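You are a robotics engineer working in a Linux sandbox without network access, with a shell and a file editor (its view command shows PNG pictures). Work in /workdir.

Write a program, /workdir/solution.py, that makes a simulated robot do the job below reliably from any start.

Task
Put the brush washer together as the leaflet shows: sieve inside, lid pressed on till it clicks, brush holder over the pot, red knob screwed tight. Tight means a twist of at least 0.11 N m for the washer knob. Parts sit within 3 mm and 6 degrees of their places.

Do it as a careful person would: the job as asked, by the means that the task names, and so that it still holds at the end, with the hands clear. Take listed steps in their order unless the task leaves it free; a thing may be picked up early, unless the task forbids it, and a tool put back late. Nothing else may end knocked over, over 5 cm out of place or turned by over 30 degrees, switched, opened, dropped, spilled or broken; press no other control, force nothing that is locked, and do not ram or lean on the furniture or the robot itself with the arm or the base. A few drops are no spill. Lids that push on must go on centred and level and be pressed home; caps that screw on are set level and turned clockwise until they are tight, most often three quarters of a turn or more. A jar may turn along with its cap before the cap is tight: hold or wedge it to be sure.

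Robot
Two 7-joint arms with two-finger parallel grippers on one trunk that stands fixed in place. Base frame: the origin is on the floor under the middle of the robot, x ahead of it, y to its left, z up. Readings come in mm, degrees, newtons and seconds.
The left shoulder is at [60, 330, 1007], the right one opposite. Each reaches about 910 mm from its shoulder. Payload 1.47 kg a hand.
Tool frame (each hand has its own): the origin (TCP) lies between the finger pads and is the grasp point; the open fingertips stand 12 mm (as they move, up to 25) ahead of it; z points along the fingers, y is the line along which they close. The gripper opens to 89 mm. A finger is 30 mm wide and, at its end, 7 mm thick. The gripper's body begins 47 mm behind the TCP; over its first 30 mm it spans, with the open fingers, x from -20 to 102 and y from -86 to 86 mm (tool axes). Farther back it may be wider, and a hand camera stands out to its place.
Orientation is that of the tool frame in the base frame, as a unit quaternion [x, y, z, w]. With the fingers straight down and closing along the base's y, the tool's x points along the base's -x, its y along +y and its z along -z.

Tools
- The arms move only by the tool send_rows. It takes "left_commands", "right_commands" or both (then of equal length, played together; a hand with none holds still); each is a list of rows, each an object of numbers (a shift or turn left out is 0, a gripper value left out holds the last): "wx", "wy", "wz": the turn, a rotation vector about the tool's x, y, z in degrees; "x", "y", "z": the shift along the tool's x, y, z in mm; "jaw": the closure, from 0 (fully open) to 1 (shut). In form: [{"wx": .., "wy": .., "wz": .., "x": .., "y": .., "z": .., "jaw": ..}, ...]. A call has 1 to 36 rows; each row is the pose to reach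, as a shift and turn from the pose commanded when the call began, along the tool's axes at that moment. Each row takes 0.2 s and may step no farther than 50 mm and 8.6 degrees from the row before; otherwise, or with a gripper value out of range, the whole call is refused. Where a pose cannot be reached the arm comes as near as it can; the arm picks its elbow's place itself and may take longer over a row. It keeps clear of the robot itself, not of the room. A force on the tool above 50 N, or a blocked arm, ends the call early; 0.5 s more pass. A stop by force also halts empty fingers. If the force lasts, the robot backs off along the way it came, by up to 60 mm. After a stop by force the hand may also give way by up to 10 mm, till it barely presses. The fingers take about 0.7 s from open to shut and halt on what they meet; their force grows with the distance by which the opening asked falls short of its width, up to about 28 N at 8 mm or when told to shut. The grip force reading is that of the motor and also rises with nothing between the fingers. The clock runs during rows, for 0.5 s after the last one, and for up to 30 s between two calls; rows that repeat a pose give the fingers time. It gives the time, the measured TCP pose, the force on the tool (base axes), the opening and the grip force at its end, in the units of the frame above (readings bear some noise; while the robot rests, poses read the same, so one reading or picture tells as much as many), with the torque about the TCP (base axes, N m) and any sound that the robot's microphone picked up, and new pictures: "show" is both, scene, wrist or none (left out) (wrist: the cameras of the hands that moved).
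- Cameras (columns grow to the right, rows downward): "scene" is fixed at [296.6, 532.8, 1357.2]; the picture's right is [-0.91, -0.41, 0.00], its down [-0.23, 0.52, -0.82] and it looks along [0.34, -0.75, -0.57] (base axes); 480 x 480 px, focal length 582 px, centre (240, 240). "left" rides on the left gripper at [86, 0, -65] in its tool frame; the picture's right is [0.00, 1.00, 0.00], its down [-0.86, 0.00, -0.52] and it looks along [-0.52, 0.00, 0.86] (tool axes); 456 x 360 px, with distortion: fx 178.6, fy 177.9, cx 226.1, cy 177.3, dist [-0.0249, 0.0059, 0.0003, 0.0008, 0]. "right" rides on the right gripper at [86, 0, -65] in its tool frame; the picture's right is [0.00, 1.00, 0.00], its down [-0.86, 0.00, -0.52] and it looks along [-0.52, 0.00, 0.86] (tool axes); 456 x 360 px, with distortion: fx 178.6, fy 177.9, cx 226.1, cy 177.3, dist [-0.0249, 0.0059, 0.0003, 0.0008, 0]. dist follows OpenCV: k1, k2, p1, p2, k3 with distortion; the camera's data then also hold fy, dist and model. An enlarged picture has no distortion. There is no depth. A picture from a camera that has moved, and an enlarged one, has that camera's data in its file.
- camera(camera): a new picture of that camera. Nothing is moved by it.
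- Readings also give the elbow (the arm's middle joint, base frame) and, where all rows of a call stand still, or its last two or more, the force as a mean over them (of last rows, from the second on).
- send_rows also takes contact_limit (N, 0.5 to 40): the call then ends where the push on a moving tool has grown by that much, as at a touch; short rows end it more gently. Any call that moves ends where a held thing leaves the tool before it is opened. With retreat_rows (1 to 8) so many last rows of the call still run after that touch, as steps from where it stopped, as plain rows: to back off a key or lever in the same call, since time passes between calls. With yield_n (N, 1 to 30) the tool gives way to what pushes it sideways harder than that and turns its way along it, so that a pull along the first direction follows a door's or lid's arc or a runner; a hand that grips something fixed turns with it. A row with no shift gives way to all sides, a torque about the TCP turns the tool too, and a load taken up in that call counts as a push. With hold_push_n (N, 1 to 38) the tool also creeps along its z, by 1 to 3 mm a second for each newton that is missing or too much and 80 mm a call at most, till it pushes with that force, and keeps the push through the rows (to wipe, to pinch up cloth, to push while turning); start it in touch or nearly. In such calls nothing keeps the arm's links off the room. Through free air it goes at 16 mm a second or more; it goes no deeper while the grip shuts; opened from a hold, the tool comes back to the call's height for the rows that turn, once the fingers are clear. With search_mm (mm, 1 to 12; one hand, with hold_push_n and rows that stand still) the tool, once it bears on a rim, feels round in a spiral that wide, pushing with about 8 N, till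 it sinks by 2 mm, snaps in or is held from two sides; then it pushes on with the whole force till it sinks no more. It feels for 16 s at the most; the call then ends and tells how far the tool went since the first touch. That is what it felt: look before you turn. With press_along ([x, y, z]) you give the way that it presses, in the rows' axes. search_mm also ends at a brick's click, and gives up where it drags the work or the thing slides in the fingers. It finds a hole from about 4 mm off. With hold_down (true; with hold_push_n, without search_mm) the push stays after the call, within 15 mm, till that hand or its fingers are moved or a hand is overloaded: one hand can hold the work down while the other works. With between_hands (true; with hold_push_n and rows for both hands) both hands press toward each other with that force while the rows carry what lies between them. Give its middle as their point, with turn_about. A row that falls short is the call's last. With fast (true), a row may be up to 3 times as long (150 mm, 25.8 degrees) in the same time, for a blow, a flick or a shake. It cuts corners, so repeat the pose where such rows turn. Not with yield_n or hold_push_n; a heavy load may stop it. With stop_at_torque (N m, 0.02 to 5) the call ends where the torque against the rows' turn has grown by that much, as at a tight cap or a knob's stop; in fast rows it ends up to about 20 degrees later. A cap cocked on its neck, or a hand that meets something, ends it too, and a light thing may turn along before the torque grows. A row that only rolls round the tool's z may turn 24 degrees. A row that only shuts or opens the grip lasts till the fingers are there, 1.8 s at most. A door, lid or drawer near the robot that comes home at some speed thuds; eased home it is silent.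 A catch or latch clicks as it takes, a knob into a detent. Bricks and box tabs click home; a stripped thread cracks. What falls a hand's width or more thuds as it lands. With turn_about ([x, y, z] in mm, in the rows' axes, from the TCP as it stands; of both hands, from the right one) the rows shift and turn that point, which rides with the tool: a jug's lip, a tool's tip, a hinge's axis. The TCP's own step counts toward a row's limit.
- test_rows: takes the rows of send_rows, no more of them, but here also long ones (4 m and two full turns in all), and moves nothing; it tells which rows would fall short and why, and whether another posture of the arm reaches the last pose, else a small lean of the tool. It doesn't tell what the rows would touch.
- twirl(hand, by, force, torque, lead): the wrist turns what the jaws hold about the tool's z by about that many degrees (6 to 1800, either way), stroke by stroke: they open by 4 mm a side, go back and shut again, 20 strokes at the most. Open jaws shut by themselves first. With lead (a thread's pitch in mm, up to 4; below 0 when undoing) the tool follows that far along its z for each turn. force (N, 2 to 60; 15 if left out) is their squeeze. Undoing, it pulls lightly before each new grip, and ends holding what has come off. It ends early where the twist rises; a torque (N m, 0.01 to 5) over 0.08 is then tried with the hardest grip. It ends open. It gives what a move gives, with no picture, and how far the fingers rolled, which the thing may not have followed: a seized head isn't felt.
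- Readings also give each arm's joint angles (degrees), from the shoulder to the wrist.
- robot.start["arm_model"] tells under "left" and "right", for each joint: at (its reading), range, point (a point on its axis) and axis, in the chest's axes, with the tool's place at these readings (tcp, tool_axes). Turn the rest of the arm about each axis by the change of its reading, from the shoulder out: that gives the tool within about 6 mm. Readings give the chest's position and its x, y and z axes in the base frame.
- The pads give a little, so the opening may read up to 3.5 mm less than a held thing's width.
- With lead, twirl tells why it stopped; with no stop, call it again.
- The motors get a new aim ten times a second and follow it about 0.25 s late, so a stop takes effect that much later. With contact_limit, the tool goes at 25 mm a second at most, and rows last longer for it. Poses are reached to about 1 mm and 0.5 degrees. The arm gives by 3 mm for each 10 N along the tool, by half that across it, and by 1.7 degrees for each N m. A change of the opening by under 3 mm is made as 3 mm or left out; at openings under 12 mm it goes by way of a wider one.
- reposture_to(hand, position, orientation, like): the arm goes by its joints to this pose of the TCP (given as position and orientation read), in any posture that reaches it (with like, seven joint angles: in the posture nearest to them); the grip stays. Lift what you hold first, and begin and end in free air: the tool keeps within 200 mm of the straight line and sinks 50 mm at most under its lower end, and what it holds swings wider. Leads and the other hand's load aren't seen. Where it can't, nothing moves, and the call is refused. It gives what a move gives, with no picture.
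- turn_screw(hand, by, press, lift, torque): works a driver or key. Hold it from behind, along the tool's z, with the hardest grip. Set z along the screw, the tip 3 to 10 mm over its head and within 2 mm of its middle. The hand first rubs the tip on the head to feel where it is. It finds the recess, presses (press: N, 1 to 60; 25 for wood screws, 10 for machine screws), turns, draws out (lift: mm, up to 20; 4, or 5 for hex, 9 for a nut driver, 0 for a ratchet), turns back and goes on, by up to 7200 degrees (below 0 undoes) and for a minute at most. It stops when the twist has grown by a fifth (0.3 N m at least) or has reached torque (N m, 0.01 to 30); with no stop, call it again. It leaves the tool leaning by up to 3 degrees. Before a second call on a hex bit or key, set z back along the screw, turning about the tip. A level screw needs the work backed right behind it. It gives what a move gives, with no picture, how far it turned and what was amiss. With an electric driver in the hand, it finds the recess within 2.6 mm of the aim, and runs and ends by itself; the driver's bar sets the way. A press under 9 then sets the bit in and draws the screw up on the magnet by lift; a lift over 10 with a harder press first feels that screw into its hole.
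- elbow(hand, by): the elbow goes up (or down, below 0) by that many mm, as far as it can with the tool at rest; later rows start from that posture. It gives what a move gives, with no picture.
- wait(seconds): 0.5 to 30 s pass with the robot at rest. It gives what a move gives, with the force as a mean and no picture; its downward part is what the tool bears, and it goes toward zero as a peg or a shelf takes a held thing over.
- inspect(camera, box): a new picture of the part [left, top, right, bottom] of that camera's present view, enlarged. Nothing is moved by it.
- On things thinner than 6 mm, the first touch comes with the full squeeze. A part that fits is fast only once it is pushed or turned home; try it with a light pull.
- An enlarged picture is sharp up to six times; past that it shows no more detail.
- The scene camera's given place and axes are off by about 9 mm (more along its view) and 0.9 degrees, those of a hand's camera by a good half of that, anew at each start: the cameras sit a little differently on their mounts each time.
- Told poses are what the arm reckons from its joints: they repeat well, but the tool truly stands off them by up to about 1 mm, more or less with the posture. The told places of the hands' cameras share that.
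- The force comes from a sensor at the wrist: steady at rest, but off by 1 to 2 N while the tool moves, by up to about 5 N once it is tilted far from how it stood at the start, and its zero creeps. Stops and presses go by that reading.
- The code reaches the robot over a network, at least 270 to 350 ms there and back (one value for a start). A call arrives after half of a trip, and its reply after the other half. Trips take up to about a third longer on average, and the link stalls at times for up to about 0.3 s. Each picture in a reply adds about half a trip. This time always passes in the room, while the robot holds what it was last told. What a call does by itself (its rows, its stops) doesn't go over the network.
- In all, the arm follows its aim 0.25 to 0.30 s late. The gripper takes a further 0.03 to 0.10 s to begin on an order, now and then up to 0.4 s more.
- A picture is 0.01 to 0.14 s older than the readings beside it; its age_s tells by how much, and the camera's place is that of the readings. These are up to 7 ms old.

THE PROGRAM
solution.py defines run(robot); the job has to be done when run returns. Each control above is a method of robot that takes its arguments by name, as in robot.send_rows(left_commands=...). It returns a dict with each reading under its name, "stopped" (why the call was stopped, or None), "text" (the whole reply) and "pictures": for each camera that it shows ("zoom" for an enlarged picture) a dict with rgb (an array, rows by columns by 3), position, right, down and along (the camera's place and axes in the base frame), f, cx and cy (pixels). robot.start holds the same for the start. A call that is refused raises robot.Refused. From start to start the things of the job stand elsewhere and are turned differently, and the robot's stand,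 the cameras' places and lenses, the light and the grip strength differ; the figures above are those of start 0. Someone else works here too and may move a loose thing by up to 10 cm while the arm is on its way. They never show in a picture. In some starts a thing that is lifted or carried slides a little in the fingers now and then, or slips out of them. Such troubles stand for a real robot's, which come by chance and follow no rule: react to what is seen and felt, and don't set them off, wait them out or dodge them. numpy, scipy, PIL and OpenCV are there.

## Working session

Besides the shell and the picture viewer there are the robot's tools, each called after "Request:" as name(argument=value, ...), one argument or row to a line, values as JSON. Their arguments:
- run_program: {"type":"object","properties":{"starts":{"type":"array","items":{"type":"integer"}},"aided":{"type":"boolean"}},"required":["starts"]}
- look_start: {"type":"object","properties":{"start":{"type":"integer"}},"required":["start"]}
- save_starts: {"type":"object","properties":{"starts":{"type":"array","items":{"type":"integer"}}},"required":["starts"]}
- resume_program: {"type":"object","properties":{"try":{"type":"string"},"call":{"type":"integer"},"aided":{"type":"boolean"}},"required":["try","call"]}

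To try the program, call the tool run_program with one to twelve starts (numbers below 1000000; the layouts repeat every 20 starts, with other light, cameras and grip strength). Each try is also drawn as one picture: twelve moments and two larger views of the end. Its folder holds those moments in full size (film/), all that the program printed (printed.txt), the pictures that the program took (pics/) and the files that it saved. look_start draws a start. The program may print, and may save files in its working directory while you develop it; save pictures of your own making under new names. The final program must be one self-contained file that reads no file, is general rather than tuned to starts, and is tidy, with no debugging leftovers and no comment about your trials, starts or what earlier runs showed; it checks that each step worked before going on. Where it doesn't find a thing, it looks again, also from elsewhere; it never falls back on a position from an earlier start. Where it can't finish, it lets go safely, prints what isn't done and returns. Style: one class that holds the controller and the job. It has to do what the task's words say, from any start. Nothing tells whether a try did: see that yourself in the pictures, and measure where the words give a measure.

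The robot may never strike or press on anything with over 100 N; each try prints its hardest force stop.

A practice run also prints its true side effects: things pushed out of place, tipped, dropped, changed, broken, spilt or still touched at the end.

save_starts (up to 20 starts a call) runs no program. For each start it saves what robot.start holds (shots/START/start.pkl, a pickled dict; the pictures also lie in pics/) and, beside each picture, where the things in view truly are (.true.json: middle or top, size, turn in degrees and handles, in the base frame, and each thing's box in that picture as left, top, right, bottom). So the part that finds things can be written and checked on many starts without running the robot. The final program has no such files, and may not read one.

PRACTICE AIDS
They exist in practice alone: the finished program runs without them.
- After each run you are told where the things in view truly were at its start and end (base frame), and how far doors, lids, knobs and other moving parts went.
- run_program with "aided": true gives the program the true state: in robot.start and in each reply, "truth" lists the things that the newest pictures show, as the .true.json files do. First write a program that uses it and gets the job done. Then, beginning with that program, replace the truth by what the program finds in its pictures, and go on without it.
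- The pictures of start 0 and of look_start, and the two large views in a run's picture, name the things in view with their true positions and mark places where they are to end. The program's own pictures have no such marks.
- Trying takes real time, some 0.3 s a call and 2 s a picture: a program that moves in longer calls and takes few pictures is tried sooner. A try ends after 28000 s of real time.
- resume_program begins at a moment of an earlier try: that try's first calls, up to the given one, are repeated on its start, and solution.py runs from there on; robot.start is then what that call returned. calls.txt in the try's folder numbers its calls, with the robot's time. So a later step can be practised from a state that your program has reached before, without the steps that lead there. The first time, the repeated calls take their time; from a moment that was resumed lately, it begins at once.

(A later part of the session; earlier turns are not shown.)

```bash
cd /workdir; cat src/p4* src/p5* src/p6*
```

```text
def ring(radius, z, count=8, x=0.0):
    angles = np.arange(count) * 2 * np.pi / count
    return np.c_[x + radius * np.cos(angles), radius * np.sin(angles), np.full(count, z)]


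@lru_cache(maxsize=None)
def hand_shape(gap):
    """The gripper, in its tool frame, at this opening."""
    tip = fingertip(gap)
    prisms = [bar((-22, 40), (-64, 64), (-77, -47)), bar((-40, 40), (-62, 62), (-250, -77), corner=25),
              bar((70, 103), (-17, 17), (-88, -48)), bar((40, 100), (-10, 10), (-160, -88)),
              bar((-66, -40), (-25, 25), (-145, -80))]
    for side in 1, -1:
        def span(inner, outer):
            return sorted((side * inner, side * outer))
        prisms += [bar((-15, 16), span(gap / 2, gap / 2 + 7), (tip - 18, tip)),
                   bar((-15, 16), span(gap / 2, gap / 2 + 13), (tip - 46, tip - 16)),
                   bar((-18, 18), span(gap / 2 + 4, gap / 2 + 26), (tip - 58, tip - 34)),
                   bar((-18, 18), span(20, gap / 2 + 42), (-77, tip - 52))]
    return shape(*prisms)


def fingertip(gap):
    """How far the fingertips stand ahead of the TCP; the fingers swing on 55 mm links."""
    return np.sqrt(55 ** 2 - (gap / 2 - 8.5) ** 2) - 29.7


def open_fingers():
    """The outline of the wide open fingers that the hand's own camera sees."""
    lines = [((-14.11, 44.39, -22), 2, 29), ((-9, 44.42, 10.28), 0, 19), ((15.73, 46.6, 9.77), 1, 3.6),
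             ((16.28, 51.33, -3), 2, 11), ((8.28, 58.31, -22), 2, 13)]
    form = shape(disc(1, (-60, -59), edges=""))
    for start, axis, length in lines:
        way = np.eye(3)[axis]
        line = start + np.linspace(0, length, max(4, int(length)))[:, None] * way
        form.points = np.vstack([form.points, line, line * (1, -1, 1)])
        form.ways = np.vstack([form.ways, np.tile(way, (2 * len(line), 1))])
    return form


def thing(prisms, period, colours, falls=()):
    """A thing in its own frame, standing on z = 0.

    Edges in capitals show only once it has tipped over. period is the turn about z after which it
    looks the same (0 if round), colours has points where it shows a colour, and falls has the
    rotation vectors by which it may have tipped.
    """
    form = shape(*prisms)
    tipped = shape(*(Record(**{**vars(prism), "edges": prism.edges.lower()}) for prism in prisms))
    return Record(form=form, tipped=tipped, period=period, colours=colours,
                  middle=(form.low + form.high) / 2, falls=[lying(form, turn(*fall)) for fall in falls])


def pitches(*angles):
    return [(0, angle, 0) for angle in angles]


POT_AXIS, SOCKET_AXIS, HOLDER_HOLE = -16.0, 54.1, 50.55

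THINGS = {
    "board": thing(
        [bar((-145, 145), (-100, 100), (0, 6), edges="t"),
         bar((-145, 145), (93.2, 100), (6, 17.8), edges="t"),
         bar((-116, -84), (24.2, 56), (6, 31), edges="ts")],
        360, {"brown": [(x, y, 6) for x in (-135, -45, 45, 135) for y in (-90, -5, 80)]}),
    "pot": thing(
        [bar((-72, 72), (-54, 54), (2.9, 7.4), corner=20.7, edges="tb"),
         disc(44.86, (7.4, 78), x=POT_AXIS, edges="ts"),
         disc(43.14, (10, 78), x=POT_AXIS, hollow=True, edges="t"),
         square(21.65, (7.4, 47.85), x=SOCKET_AXIS, edges="ts"),
         square(12.8, (8, 47.85), x=SOCKET_AXIS, hollow=True, edges="t")],
        360, {"blue": [(x, side * y, 7) for side in (1, -1)
                       for x, y in ((62, 36), (45, 44), (25, 45), (-58, 42))],
              "dark": ring(6, 48, 3, SOCKET_AXIS)}),
    "sieve": thing(
        [disc(40.4, (0, 15.75), edges="tBS"), disc(2, (15.75, 70.5), edges="s"), disc(6.76, (70.5, 87.1))],
        0, {"grey": ring(27, 16, 6), "dark": ring(2, 82, 3)},
        pitches(12, 25, 40, 55, 75, 90, 102, 114)),
    "lid": thing(
        [disc(49.05, (0, 11.5), edges="tsB"), disc(26.04, (12.05, 29)),
         disc(22.85, (0, 29), hollow=True, edges="t"), disc(45.5, (0, 9), hollow=True, edges="B")],
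        0, {"blue": ring(40, 12, 12)},
        pitches(12, 25, 40, 55, 150, 165, 180)),
    "post": thing(
        [square(11.55, (0.3, 139.5), corner=0.3), square(7.6, (139.5, 150.6), corner=0.2, edges="ts"),
         disc(2.97, (150.6, 165.3), edges="s"), disc(2, (165.3, 166), edges="t")],
        90, {"grey": [(0, 0, z) for z in range(8, 150, 14)]},
        pitches(62, 72, 82, 90, 98, 108, 118)),
    "holder": thing(
        [bar((-61.5, 61.5), (-8.8, 8.8), (0, 11.8), edges="tsB"),
         square(9.35, (0, 11.8), x=HOLDER_HOLE, hollow=True, edges="tB"),
         bar((-58, 11), (-21, -8.8), (0, 11.5), edges="")],
        360, {"dark": [(x, 0, 6) for x in range(-55, 56, 10)]},
        [*pitches(-28, -14, 14, 28, 152, 166, 180, 194, 208), (-90, 0, 0)]),
    "knob": thing(
        [disc(13.2, (5, 13), edges="s"), disc(12.8, (4.6, 14), edges="t"), disc(12.9, (4.6, 5.6), edges="b"),
         disc(8.2, (0, 4.6), edges="BS"), disc(3.2, (0, 14), hollow=True, edges="t"),
         disc(4.3, (0, 3), hollow=True, edges="B")],
        0, {"red": ring(7, 9), "not red": ring(26, 9, 6)},
        pitches(25, 50, 90, 150, 180)),
}
SPRING = shape(*(bar((x, x + 0.1), (-19, -11), (7, 8), edges="t") for x in range(-53, 8, 6)))


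def form_of(name, pose):
    return THINGS[name].form if lean(pose) < 45 else THINGS[name].tipped


def middle(name, pose):
    return apply(pose, THINGS[name].middle)


def colour_maps(view):
    """For each of COLOURS, how much every pixel has it; the bright tablecloth counts as white."""
    pixels = view.rgb.reshape(-1, 3)[::7]
    brightness = pixels.min(1)
    white = np.median(pixels[brightness >= np.percentile(brightness, 85)], axis=0)
    red, green, blue = np.moveaxis(view.rgb / white + 0.02, 2, 0)
    top, least = np.maximum(np.maximum(red, green), blue), np.minimum(np.minimum(red, green), blue)

    def ramp(value, off, on):
        return np.clip((value - off) / (on - off), 0, 1).astype(np.float32)

    redness, warmth, chroma = (red - green) / (red + green), (red - blue) / (red + blue), 1 - least / top
    return {"blue": ramp(warmth, -0.08, -0.2), "red": ramp(redness, 0.24, 0.34),
            "not red": ramp(redness, 0.34, 0.24),
            "brown": ramp(warmth, 0.08, 0.18) * ramp(redness, 0.38, 0.3),
            "dark": ramp(top, 0.6, 0.42) * ramp(top - least, 0.12, 0.06),
            "grey": ramp(chroma, 0.3, 0.18) * ramp(top, 0.25, 0.4)}


def open_pixels(view):
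    """A map that is 1 where no hand is in the picture."""
    height, width = view.rgb.shape[:2]
    pixels = np.stack(np.meshgrid(np.linspace(0, width, 57), np.linspace(0, height, 45)), 2).reshape(-1, 2)
    rays = unit(np.c_[(pixels - view.centre) / view.f, np.ones(len(pixels))])
    free = unhidden(apply(view.pose, 260 * rays), view.pose[:3, 3], view.hands)
    free = cv2.erode(free.reshape(45, 57).astype(np.float32), np.ones((3, 3), np.uint8))
    return cv2.resize(free, (width, height))


def around(point, reach):
    return [(at - reach, at + reach) for at in point[:2]]


def level_maps(views, grid, height):
    """What the views show on a level plane: edges by their direction (0 to 7), and colours."""
    points = np.dstack([grid, np.full(grid.shape[:2], height)])
    sums, total = {}, 0.05
    for view in views:
        pixels = project(view, points)[0]
        weight = framed(view, pixels) * sample(view.open, pixels)
        flat = sample(view.rgb, pixels)
        along_x, along_y = (cv2.Sobel(flat, cv2.CV_32F, k, 1 - k, scale=1 / 8) for k in (0, 1))
        slopes = [np.linalg.norm(np.cos(a) * along_y - np.sin(a) * along_x, axis=2)
                  for a in np.arange(8) * np.pi / 8]
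        maps = {name: sample(image, pixels) for name, image in view.colours.items()}
        for k in range(8):
            edge = np.maximum(slopes[k] - 2 * slopes[k - 4] - view.grain, 0)
            edge = cv2.dilate((edge / (edge + 8 + 2 * view.grain)).astype(np.float32), np.ones((2, 2), np.uint8))
            maps[k] = cv2.blur(edge, (2, 2), anchor=(0, 0))
        sums = {key: sums.get(key, 0) + weight * image for key, image in maps.items()}
        total = total + weight
    return {key: np.pad((image / total).astype(np.float32), GRID_RIM) for key, image in sums.items()}


def candidates(views, name, rests, area, floor):
    """The poses in which a thing that rests on the floor fits the views best, with their scores."""
    for view in views:
        if not hasattr(view, "colours"):
            view.colours, view.open = colour_maps(view), open_pixels(view)
    grid = np.dstack(np.meshgrid(*(np.arange(*span, GRID_MM) for span in area), indexing="ij"))
    rows, columns = grid.shape[:2]
    colours = THINGS[name].colours
    spots, hues = np.vstack(list(colours.values())), [hue for hue in colours for _ in colours[hue]]
    levels, found = {}, []

    def mean_of(points, keys):
        total = np.zeros((rows, columns), np.float32)
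        for point, key in zip(points, keys):
            level = 6 * round(point[2] / 6)
            if level not in levels:
                levels[level] = level_maps(views, grid, floor + level)
            i, j = np.round(point[:2] / GRID_MM).astype(int) + GRID_RIM
            total += levels[level][key][i:i + rows, j:j + columns]
        return total / len(points)

    for rest in rests:
        form, eye = form_of(name, rest), apply(inv(rest), 1500 * UP)
        points, ways = edges(form, eye)
        keep = unhidden(points, eye, [(form, np.eye(4))]) & (np.abs(ways @ rest[2, :3]) < 0.6)
        points, ways = points[keep], ways[keep]
        keep = np.unique(np.round(points / 7), axis=0, return_index=True)[1]
        keep = keep[np.linspace(0, len(keep) - 1, min(len(keep), 70)).astype(int)]
        points, ways = points[keep], ways[keep]
        step = np.degrees(4 / np.linalg.norm(apply(rest, points)[:, :2], axis=1).max())
        yaws = [0] if THINGS[name].period == 0 and abs(rest[2, 2]) > 0.99 else np.arange(0, 360, step)
        best, best_yaw = np.zeros((2, rows, columns), np.float32)
        for yaw in yaws:
            pose = turn(z=yaw) @ rest
            turned = ways @ pose[:3, :3].T
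            bins = np.round(np.arctan2(turned[:, 1], turned[:, 0]) * 8 / np.pi).astype(int) % 8
            score = mean_of(apply(pose, points), bins) * mean_of(apply(pose, spots), hues)
            best_yaw[score > best] = yaw
            best = np.maximum(best, score)
        for _ in range(3):
            i, j = np.unravel_index(best.argmax(), best.shape)
            found.append((best[i, j], shift(*grid[i, j], floor) @ turn(z=best_yaw[i, j]) @ rest))
            best[max(i - 8, 0):i + 9, max(j - 8, 0):j + 9] = 0
    return found


def hold(name, width, points, slant, lowest=1.2, tip=(0, 0, 0), halfway=()):
    """The ways to grip a part at these points while it lies tipped by this rotation vector.

    The fingers close along a level line and lean by up to slant, their tips no deeper than lowest
    over the part's underside. halfway: how it may be put down if it can't be righted at once.
    """
    rest, reach, grips = lying(THINGS[name].form, turn(*tip)), fingertip(width), []
    flips = (0, 180) if any(tip) or THINGS[name].period == 360 else (0,)
    for (number, point), flip, tilt in product(enumerate(points), flips, range(-slant, slant + 1, 10)):
        centred = shift(*apply(rest, point)) @ turn(z=flip) @ turn(y=tilt) @ DOWN
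        poses = [centred @ shift(z=20 - reach)]
        if centred[2, 3] < lowest + 25:
            pose = centred @ shift(np.clip(tilt / 3, -9, 9), 0, 7 - reach)
            rise = lowest - apply(pose, [(-15, 0, reach), (16, 0, reach)])[:, 2].min()
            poses = [shift(z=rise + more) @ pose for more in (0, 1.5, 3, 4.5)]
        grips += [Record(pose=inv(rest) @ pose, width=width, cost=6 * number + abs(tilt) + 6 * shallower)
                  for shallower, pose in enumerate(poses)]
    return Record(rest=rest, grips=sorted(grips, key=lambda grip: grip.cost),
                  halfway=[turn(*each) for each in halfway])


POT_RIM, POST_TOP = ring(45, 78, x=POT_AXIS), np.vstack([ring(9, 125), ring(9, 166)])
HOLDER_END = [(30, 0, 6), (45, 0, 6)]

# The parts in the leaflet's order. seat: its place in the pot's frame; base: the thing that takes
# it; mouth and foot: where the base and the part meet; entry: how far over its seat they meet;
# home: under which height over its seat it is in; resting: how it lies there once let go.
PARTS = {
    "sieve": Record(
        seat=shift(POT_AXIS, 0, 9.2), base="pot", mouth=POT_RIM, foot=ring(41, 8),
        entry=69, home=5, resting=np.eye(4),
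        holds=[hold("sieve", 13.5, [(0, 0, 79)], 40),
               hold("sieve", 13.5, [(0, 0, 79)], 60, tip=(0, -90, 0), halfway=pitches(-30)),
               hold("sieve", 13.5, [(0, 0, 79)], 60, tip=(0, -114, 0), halfway=pitches(-30, -90))]),
    "lid": Record(
        seat=shift(POT_AXIS, 0, 67.5), base="pot", mouth=POT_RIM, foot=ring(49, 0),
        entry=10.5, home=5, resting=np.eye(4),
        holds=[hold("lid", 52, [(0, 0, 20)], 30, lowest=13.6),
               hold("lid", 4, [(0, 47, 4)], 60, lowest=21.5, tip=(0, 180, 0),
                    halfway=pitches(45, -45, 60, -60, 68, -68))]),
    "post": Record(
        seat=shift(SOCKET_AXIS, 0, 8), base="pot", mouth=ring(16, 48, x=SOCKET_AXIS), foot=ring(9, 0),
        entry=40, home=5, resting=np.eye(4),
        holds=[hold("post", 12, [(0, 0, 123)], 40),
               hold("post", 12, [(0, 0, 120), (0, 0, 90), (0, 0, 60)], 60, tip=(0, -90, 0))]),
    "holder": Record(
        seat=shift(SOCKET_AXIS - HOLDER_HOLE, 0, 148), base="post", mouth=POST_TOP,
        foot=ring(11, 0, x=HOLDER_HOLE), entry=26, home=5,
        resting=shift(HOLDER_HOLE) @ turn(y=-6.5) @ shift(-HOLDER_HOLE, 0, 0.5),
        holds=[hold("holder", 18, HOLDER_END, 20, lowest=1.5),
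               hold("holder", 12, HOLDER_END, 20, tip=(-90, 0, 0), halfway=[(-45, 0, 0), (-52, 0, 0)]),
               hold("holder", 18, HOLDER_END, 60, tip=(0, 180, 0), halfway=pitches(-55, -68, -78))]),
    "knob": Record(
        seat=shift(SOCKET_AXIS, 0, 160), base="post", mouth=POST_TOP, foot=ring(13, 0),
        entry=14, home=10, resting=shift(z=6),
        holds=[hold("knob", 26, [(0, 0, 7)], 30, lowest=2.4),
               hold("knob", 26, [(0, 0, 9)], 60, tip=(0, -90, 0), halfway=pitches(-15)),
               hold("knob", 26, [(0, 0, 9)], 60, tip=(0, 180, 0), halfway=pitches(-90))]),
}
BLOCK = shift(-100, 40, 6)
SIDESTEPS = [(0, 0), (-20, 0), (0, 35), (0, -35), (-60, 25), (-60, -25), (-20, 60), (-20, -60),
             (45, 45), (45, -45)]
FINGER_ROOM = 24
HOVER = 65
TIGHT = 0.17


def turns(name, pose):
    """The poses in which a thing looks just as it does in this one."""
    return [pose @ turn(z=angle) for angle in range(0, 360, THINGS[name].period or 15)]


def reversals(name, pose):
    """The pose, and those in which the thing is turned end for end or upside down in its place."""
    centre = shift(*THINGS[name].middle * (1, 0, 1))
    flips = {"holder": [(0, 0, 180), (0, 180, 0), (180, 0, 0)], "knob": [(180, 0, 0)]}.get(name, [])
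    return [pose, *(pose @ centre @ turn(*flip) @ inv(centre) for flip in flips)]


def nearest_hold(name, pose):
    """The hold for the way in which the part lies, and the pose turned about its axis to match."""
    return max(product(PARTS[name].holds, turns(name, pose)),
               key=lambda pair: pair[0].rest[2, :3] @ pair[1][2, :3])


def settled(name, pose, floor):
    """The nearest pose in which the part lies flat on a floor."""
    best, pose = nearest_hold(name, pose)
    tipped = turn(*swing(pose[:3, :3] @ best.rest[2, :3], UP)) @ pose
    return shift(*middle(name, pose)[:2], floor) @ lying(THINGS[name].form, tipped)


def unrolled(name, pose):
    """The pose into which a lying bar rolls as the fingers shut on its sides."""
    if name != "holder" and (name != "post" or lean(pose) < 45):
        return pose
    length = 0 if name == "holder" else 2
    side = min((pose[:3, k] for k in range(3) if k != length), key=lambda side: abs(side[2]))
    level = unit(np.cross(UP, pose[:3, length]))
    centre = shift(*apply(pose, THINGS[name].middle * (1, 0, 1)))
    return centre @ turn(*swing(side, level * np.sign(level @ side))) @ inv(centre) @ pose


def backed(tool, by):
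    """The tool drawn back upward, without moving along the line on which it closes."""
    return shift(*by * unit(UP - tool[2, 1] * tool[:3, 1])) @ tool


class Setback(Exception):
    """A step did not work out; the robot has to look round before it goes on."""
```

```bash
cd /workdir; cat src/c0* src/c1* src/c2* src/c3*
```

```text
class Washer:
    """Drives the two arms and does the job."""

    def __init__(self, robot):
        self.robot = robot
        self.start = robot.start
        self.readings = dict(robot.start)
        self.chest = shift(*robot.start["chest position"])
        self.chest[:3, :3] = np.transpose(robot.start["chest axes"])
        self.mount = {hand: CAMERA for hand in HANDS}
        self.poses = {}
        self.astray = set()
        self.fitted = []
        self.held = None
        self.sounds = []
        self.clicked = False
        self.tight = False

    # ---- arms ----

    def call(self, control, **arguments):
        """Uses one of the robot's controls and keeps its readings."""
        try:
            reply = getattr(self.robot, control)(**arguments)
        except self.robot.Refused as refusal:
            raise Setback(f"{control} was refused: {refusal}") from refusal
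        self.readings.update(reply)
        if reply.get("heard"):
            self.sounds.append(reply["heard"])
        return reply

    def tool(self, hand):
        pose = shift(*self.readings[hand + "_position"])
        pose[:3, :3] = Rotation.from_quat(self.readings[hand + "_orientation"]).as_matrix()
        return pose

    def gap(self, hand):
        return self.readings[hand + "_finger_gap"]

    def wind(self, hand):
        return self.readings[hand + "_joint angles"][6]

    def hand_body(self, hand):
        return hand_shape(round(self.gap(hand))), self.tool(hand)

    def forward(self, hand, joints):
        """Tool positions, tool axes and Jacobians for rows of joint angles."""
        arm = self.start["arm_model"][hand]
        axes, origin = np.tile(self.chest[:3, :3], (len(joints), 1, 1)), self.chest[:3, 3]
        pivots, spins = [], []
        for point, axis, angles in zip(arm["point"], arm["axis"], (joints - arm["at"]).T):
            pivots.append(axes @ point + origin)
            spins.append(axes @ axis)
            axes = axes @ Rotation.from_rotvec(np.outer(angles, axis), degrees=True).as_matrix()
            origin = pivots[-1] - axes @ point
        places = axes @ arm["tcp"] + origin
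        pivots, spins = np.stack(pivots, 1), np.stack(spins, 1)
        sweeps = np.radians(np.cross(spins, places[:, None] - pivots))
        jacobians = np.concatenate([sweeps, 4 * spins], axis=2).transpose(0, 2, 1)
        return places, axes @ np.transpose(arm["tool_axes"]), jacobians

    def postures(self, hand, poses):
        """Elbow-up joint angles for tool poses, and the degrees left to the nearest limit."""
        poses = np.reshape(poses, (-1, 4, 4))
        joints = np.tile([0.0, -5, 0, 105, 0, 75, 0], (len(poses), 1))
        first = self.start["arm_model"][hand]
        rays = poses[:, :3, 3] - 200 * poses[:, :3, 2] - apply(self.chest, first["point"][0])
        joints[:, 0] = np.degrees(np.arctan2(rays[:, 1], rays[:, 0])) * first["axis"][0][2]
        axes = self.forward(hand, joints)[1]
        roll = axes.transpose(0, 2, 1) @ poses[:, :3, :3]
        joints[:, 6] = self.roll_sense(hand) * np.degrees(
            np.arctan2(roll[:, 1, 0] - roll[:, 0, 1], roll[:, 0, 0] + roll[:, 1, 1]))
        for count in range(30):
            places, axes, jacobians = self.forward(hand, joints)
            twists = Rotation.from_matrix(poses[:, :3, :3] @ axes.transpose(0, 2, 1))
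            errors = np.c_[poses[:, :3, 3] - places, 4 * twists.as_rotvec(degrees=True)]
            drift = -joints * [0, 0, 0.3 * (count < 22), 0, 0, 0, 0]
            squares = jacobians @ jacobians.transpose(0, 2, 1) + 0.05 * np.eye(6)
            wanted = errors[..., None] - jacobians @ drift[..., None]
            steps = drift + (jacobians.transpose(0, 2, 1) @ np.linalg.solve(squares, wanted))[..., 0]
            joints += steps * np.minimum(1, 20 / (np.abs(steps).max(1, keepdims=True) + 1e-9))
        joints[:, 6] = wrap(joints[:, 6])
        low, high = np.array(first["range"], float).T
        low[3], low[6], high[6] = STRAIGHTEST_ELBOW, -WIDEST_ROLL, WIDEST_ROLL
        spare = np.minimum(joints - low, high - joints).min(1)
        return joints, np.where(np.linalg.norm(errors, axis=1) < 1, spare, -100.0)

    def roll_sense(self, hand):
        arm = self.start["arm_model"][hand]
        return np.sign(np.dot(arm["axis"][6], arm["tool_axes"][2]))

    def path(self, hand, start, goal, wind=None):
        """Poses along a straight line, rolling the way round that the wrist allows."""
        tip = swing(start[:3, 2], goal[:3, 2])
        roll = heading(inv(turn(*tip) @ start) @ goal)
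        if wind is not None:
            needed = self.roll_sense(hand) * (self.postures(hand, goal)[0][0, 6] - wind)
            roll += 360 * round((needed - roll) / 360)
        way = goal[:3, 3] - start[:3, 3]
        count = max(np.linalg.norm(way) / ROW_MM, np.hypot(np.linalg.norm(tip), roll) / ROW_DEGREES)
        count = int(np.ceil(max(count, 1)))
        return [nudged(start, np.r_[way, tip] * part) @ turn(z=roll * part)
                for part in np.arange(1, count + 1) / count]

    def follow(self, hand, poses, gap=None, **limits):
        """Sends the tool through poses; gives the last reply."""
        for first in range(0, len(poses), 21):
            steps = [inv(self.tool(hand)) @ pose for pose in poses[first:first + 21]]
            rows = [dict(zip(("x", "y", "z", "wx", "wy", "wz"), np.r_[step[:3, 3], rotvec(step)].tolist()))
                    for step in steps]
            if gap is not None:
                rows = [dict(row, jaw=float(np.clip(1 - gap / 89, 0, 1))) for row in rows]
            reply = self.call("send_rows", **{hand + "_commands": rows}, **limits)
            if reply["stopped"]:
                break
        return reply

    def move(self, hand, goal, **more):
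        return self.follow(hand, self.path(hand, self.tool(hand), goal), **more)

    def creep(self, hand, goal, step, **limits):
        """A straight move in rows of so many mm."""
        start = self.tool(hand)
        way = offset(start, goal)
        count = int(np.ceil(max(np.linalg.norm(way[:3]) / step, 1)))
        return self.follow(hand, [nudged(start, way * k / count) for k in range(1, count + 1)], **limits)

    def open_to(self, hand, gap):
        return self.follow(hand, [self.tool(hand)], gap=gap)

    def press(self, hand, force, seconds, **more):
        """Pushes straight down with this force."""
        return self.follow(hand, [self.tool(hand)] * round(seconds / 0.2), hold_push_n=force,
                           press_along=(-self.tool(hand)[2, :3]).tolist(), **more)

    # ---- cameras ----

    def look(self, hand, points, margin=6.0):
        """An enlarged view of these points and of so many mm round them, or None if out of sight."""
        lens = self.start["pictures"][hand]
        camera = self.tool(hand) @ self.mount[hand]
        local = apply(inv(camera), points)
        local = local[local[:, 2] > 20]
        if not len(local):
            return None
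        rays = np.clip(local[:, :2] / local[:, 2:], -1.5, 1.5)
        rays *= 1 + lens["dist"][0] * np.sum(rays ** 2, axis=1, keepdims=True)
        pixels = rays * lens["f"] + (lens["cx"], lens["cy"])
        size = np.array(lens["rgb"].shape[1::-1])
        rim = margin * lens["f"] / local[:, 2].min()
        low, high = np.clip(pixels.min(0) - rim, 0, size), np.clip(pixels.max(0) + rim, 0, size)
        if np.any(high - low < 2):
            return None
        half = size * np.clip(((high - low) / size).max(), 1 / 6, 1) / 2
        middle = np.clip((low + high) / 2, half, size - half)
        box = np.round(np.r_[middle - half, middle + half]).astype(int).tolist()
        picture = self.call("inspect", camera=hand, box=box)["pictures"]["zoom"]
        loads = [(THINGS[self.held.name].form, self.load_pose())] if self.held else []
        return make_view(picture, camera, [*map(self.hand_body, HANDS), *loads])

    def calibrate(self, hand):
        """Finds where the hand's camera truly sits, from how it sees the open fingers."""
        form = open_fingers()
        self.open_to(hand, 89)
        tool = self.tool(hand)
        view = self.look(hand, apply(tool, form.points), margin=14)
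        view.hands, view.pose = [], CAMERA
        best = Record(score=-1)
        for depth in range(-24, 25, 6):
            for right, down in [(0, 0), (5, 0), (-5, 0), (0, 5), (0, -5)]:
                view.pose, view.slack = CAMERA @ shift(right, down, depth), (8, 0.4)
                fingers = fit([view], form, np.eye(4), [1e-3] * 6, (3, 2, 1.2, 0.6, 0.3, 0.2, 0.1))
                best = max(best, fingers, key=lambda trial: trial.score)
        if best.score < 0.8:
            return False
        self.mount[hand] = best.views[0].pose
        return True

    # ---- planning ----

    def bodies(self, skip=()):
        return [(THINGS[name].form, pose) for name, pose in self.poses.items() if name not in skip]

    def load(self, hand):
        return self.held if self.held and self.held.hand == hand else None

    def room(self, hand, tools, gap, skip=(), load=None):
        """For each tool pose, how far the hand and its load stay from all that is not skipped.

        The space behind the parts board, where the leaflet leans, is kept out of.
        """
        others = self.bodies(skip) + [self.hand_body(each) for each in HANDS if each not in (hand, *skip)]
        riders = [(hand_shape(round(gap)), np.eye(4))]
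        if load:
            riders.append((THINGS[load.name].form, load.pose))
        back = max([self.poses[name][0, 3] + depth for name, depth in (("board", 105), ("pot", 65))
                    if name in self.poses], default=np.inf)
        rooms = []
        for tool in tools:
            gaps = []
            for form, pose in riders:
                x, _, z = apply(tool @ pose, form.cloud).T
                gaps += [z.min() - TABLE, np.min(back + 0.33 * (z - TABLE) - x + 60 * (z < TABLE + 40))]
                gaps += [separation((form, tool @ pose), other) for other in others]
            rooms.append(min(gaps))
        return np.array(rooms)

    def stance(self, hand, grip, places, skip, wind, rise=HOVER):
        """The best of these places for a part so gripped, as to reach, room and sight, or None."""
        places = np.reshape(places, (-1, 4, 4))
        tools = places @ grip.pose
        lowest = (tools[:, 2, :3] @ hand_shape(round(grip.width)).cloud.T).min(1) + tools[:, 2, 3]
        slants = np.degrees(np.arccos(np.clip(-tools[:, 2, 2], -1, 1)))
        keep = (lowest > TABLE) & (slants < 72)
        if not keep.any():
            return None
        places, tools = places[keep], tools[keep]
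        joints, spare = self.postures(hand, [*tools, *(shift(z=rise) @ tools)])
        spare = spare.reshape(2, -1).min(0)
        costs = (np.maximum(25 - spare, 0) + 0.03 * np.abs(joints[:len(tools), 6] - wind)
                 + (np.maximum(slants[keep] - 30, 0) / 4) ** 2)
        if len(skip) > 1:
            costs += 5 * (1 - tools[:, :3, 0] @ self.poses["pot"][:3, 0])
        best, skip, wide = Record(cost=np.inf), [*skip, *HANDS], grip.width + FINGER_ROOM
        for k in sorted(np.flatnonzero(spare > 3), key=costs.__getitem__):
            if costs[k] >= best.cost:
                break
            if any(self.room(hand, [tools[k]], gap, skip)[0] < 0.4 for gap in (grip.width, wide)):
                continue
            room = self.room(hand, [backed(tools[k], by) for by in (8, 28, 48)], wide, skip).min()
            cost = costs[k] + 4 * max(8 - room, 0)
            if room > 2 and cost < best.cost:
                best = Record(cost=cost, place=places[k], tool=tools[k], wind=joints[k, 6])
        return best if best.cost < np.inf else None

    def free_spots(self, name, rest):
        """Poses on the board in which the part, turned as in rest, lies well clear of all else."""
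        form, board = THINGS[name].form, self.poses["board"]
        if name == "post" and lean(rest) < 1:
            return [board @ BLOCK]
        others = [*self.bodies([name, "board"]), (shape(square(32, (0, 25))), board @ BLOCK)]
        spots = []
        for x, y in product(range(-120, 121, 20), range(-60, 61, 20)):
            spot = shift(*apply(board, (x, y, 6))) @ lying(form, rest)
            if np.all(np.abs(apply(inv(board) @ spot, form.cloud)[:, :2]) < (138, 88)):
                room = min(separation((form, spot), other, 80) for other in others)
                spots += [(np.hypot(x - 50, 2 * y) - 2 * room, spot)] * bool(room > 12)
        return [spot for _, spot in sorted(spots, key=lambda pair: pair[0])[:4]]

    def lay_bys(self, name, source):
        """Lists of places on the board where the part may be put down, the more upright first."""
        now = nearest_hold(name, source)[0]
        for rest in [np.eye(4), *now.halfway, now.rest]:
            drop = shift(z=7 * (lean(rest) > 1 or lean(source) > 45))
            yaws = [(0, 30, -30), (60, -60, 90, -90)]
            if name in ("holder", "lid"):
                yaws = [range(0, 360, 30)]
            for group in [[0]] if lean(rest) < 1 and name != "holder" else yaws:
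                yield [place for yaw in group for spot in self.free_spots(name, turn(z=yaw) @ rest)
                       for place in turns(name, drop @ spot)]

    def plan(self, name, to_seat=True):
        """How to move the part next: to its seat, or else to where it will be easier to take."""
        if not {"board", "pot"} <= set(self.poses) or not (self.held or name in self.poses):
            raise Setback(f"the {name}, the board or the pot is not to be seen")
        part, takes = PARTS[name], {}
        if self.held:
            source, hands = self.load_pose(), [self.held.hand]
            grips = [Record(pose=inv(self.held.pose), width=self.held.width, cost=0)]
            takes[0, hands[0]] = Record(cost=0, wind=self.wind(hands[0]))
        else:
            source, hands = unrolled(name, self.poses[name]), HANDS
            grips = nearest_hold(name, source)[0].grips
        inside = [name] + [part.base] * (self.off_seat(name, source)[0] < 25)
        goals = [turns(name, self.seat(name))] * to_seat
        for stage, places in enumerate(chain(goals, self.lay_bys(name, source))):
            seated, best = stage < len(goals), Record(cost=np.inf)
            for (number, grip), hand in product(enumerate(grips), hands):
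                if grip.cost >= best.cost:
                    break
                if (number, hand) not in takes:
                    takes[number, hand] = self.stance(hand, grip, turns(name, source), inside, self.wind(hand))
                take = takes[number, hand]
                put = take and self.stance(hand, grip, places, [name] + [part.base] * seated, take.wind,
                                           part.entry * seated + 30)
                if put and grip.cost + take.cost + put.cost < best.cost:
                    best = Record(cost=grip.cost + take.cost + put.cost, hand=hand, width=grip.width,
                                  take=take, put=put, seated=seated)
            if best.cost < np.inf:
                return best
        raise Setback(f"no way to move the {name}")

    def detours(self, hand, goal):
        """Lists of poses by which the hand may go to the goal, the lowest first."""
        start = self.tool(hand)
        span = np.linalg.norm((goal - start)[:2, 3])
        if self.load(hand) and span > 200 and goal[2, 3] > start[2, 3]:
            low = start.copy()
            low[:2, 3] = goal[:2, 3] + (start - goal)[:2, 3] * 160 / span
            yield [start, low, goal]
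        yield [start, goal]
        shoulder = apply(self.chest, self.start["arm_model"][hand]["point"][0])
        for rise, back in sorted(product(range(0, 200, 25), (0, 60, 130)), key=sum):
            level = max(start[2, 3], goal[2, 3]) + rise
            yield [start, *(shift(*back * unit(shoulder[:2] - end[:2, 3]), level - end[2, 3]) @ end
                            for end in (start, goal)), goal]

    def way(self, hand, goal, gap):
        """The lowest path to the goal that keeps clear of things, or else the nearest to that."""
        load, best = self.load(hand), Record(fault=np.inf)
        margin = min(12, self.room(hand, [self.tool(hand), goal], gap, load=load).min() - 1)
        for vias in self.detours(hand, goal):
            poses = []
            for leg, (start, end) in enumerate(zip(vias, vias[1:])):
                if leg == len(vias) // 2 - 1 + len(vias) % 2:
                    poses += self.path(hand, start, end, self.wind(hand))
                elif np.abs(end - start).max() > 1:
                    poses += self.path(hand, start, end)
            fault = max(margin - self.room(hand, poses, gap, load=load).min(), 0)
            if fault < best.fault:
                fault += 5 * np.mean(self.postures(hand, poses)[1] < 0)
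            if fault < best.fault:
                best = Record(poses=poses, fault=fault)
            if not fault:
                break
        return best

    def straighten(self, hand):
        """Brings a twisted arm back to the elbow-up posture that the plans reckon with."""
        joints, tool = np.array(self.readings[hand + "_joint angles"]), self.tool(hand)
        for goal in [shift(z=rise) @ tool for rise in range(0, 240, 40) if abs(joints[2]) > MOST_TWIST]:
            wanted, spare = self.postures(hand, goal)
            places, axes, _ = self.forward(hand, np.linspace(joints, wanted[0], 15))
            swept = np.tile(np.eye(4), (len(places), 1, 1))
            swept[:, :3, :3], swept[:, :3, 3] = axes, places + tool[:3, 3] - places[0]
            room = self.room(hand, swept, self.gap(hand), load=self.load(hand))
            if spare[0] > 0 and room.min() > min(room[0], 25) - 4:
                with suppress(Setback):
                    self.call("reposture_to", hand=hand, position=goal[:3, 3].tolist(),
                              orientation=self.readings[hand + "_orientation"], like=wanted[0].tolist())
                    return

    def near(self, hand, goal, mm):
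        miss = offset(self.tool(hand), goal)
        return np.linalg.norm(miss[:3]) < mm and np.linalg.norm(miss[3:]) < 3

    def check_move(self, hand, reply):
        """Makes sure that a move through free air ran to its end, with the load still gripped."""
        load = self.load(hand)
        if load and self.gap(hand) < load.gap - 2:
            raise Setback(f"the {load.name} has slipped")
        if reply["stopped"]:
            raise Setback(f"the {hand} arm was stopped")

    def travel(self, hand, goal, gap=None):
        """Takes the hand to the goal round the known things."""
        for _ in range(2):
            self.straighten(hand)
            way = self.way(hand, goal, max(self.gap(hand), gap or 0))
            self.check_move(hand, self.follow(hand, way.poses, gap))
            if self.near(hand, goal, 12):
                return
        raise Setback(f"the {hand} arm fell short")

    def park(self, hand):
        """Takes the hand out of the other one's way."""
        goal = shift(350, HANDS[hand] * 470, 1060) @ turn(z=HANDS[hand] * 60) @ DOWN
        if not self.near(hand, goal, 20):
            self.travel(hand, goal)
```

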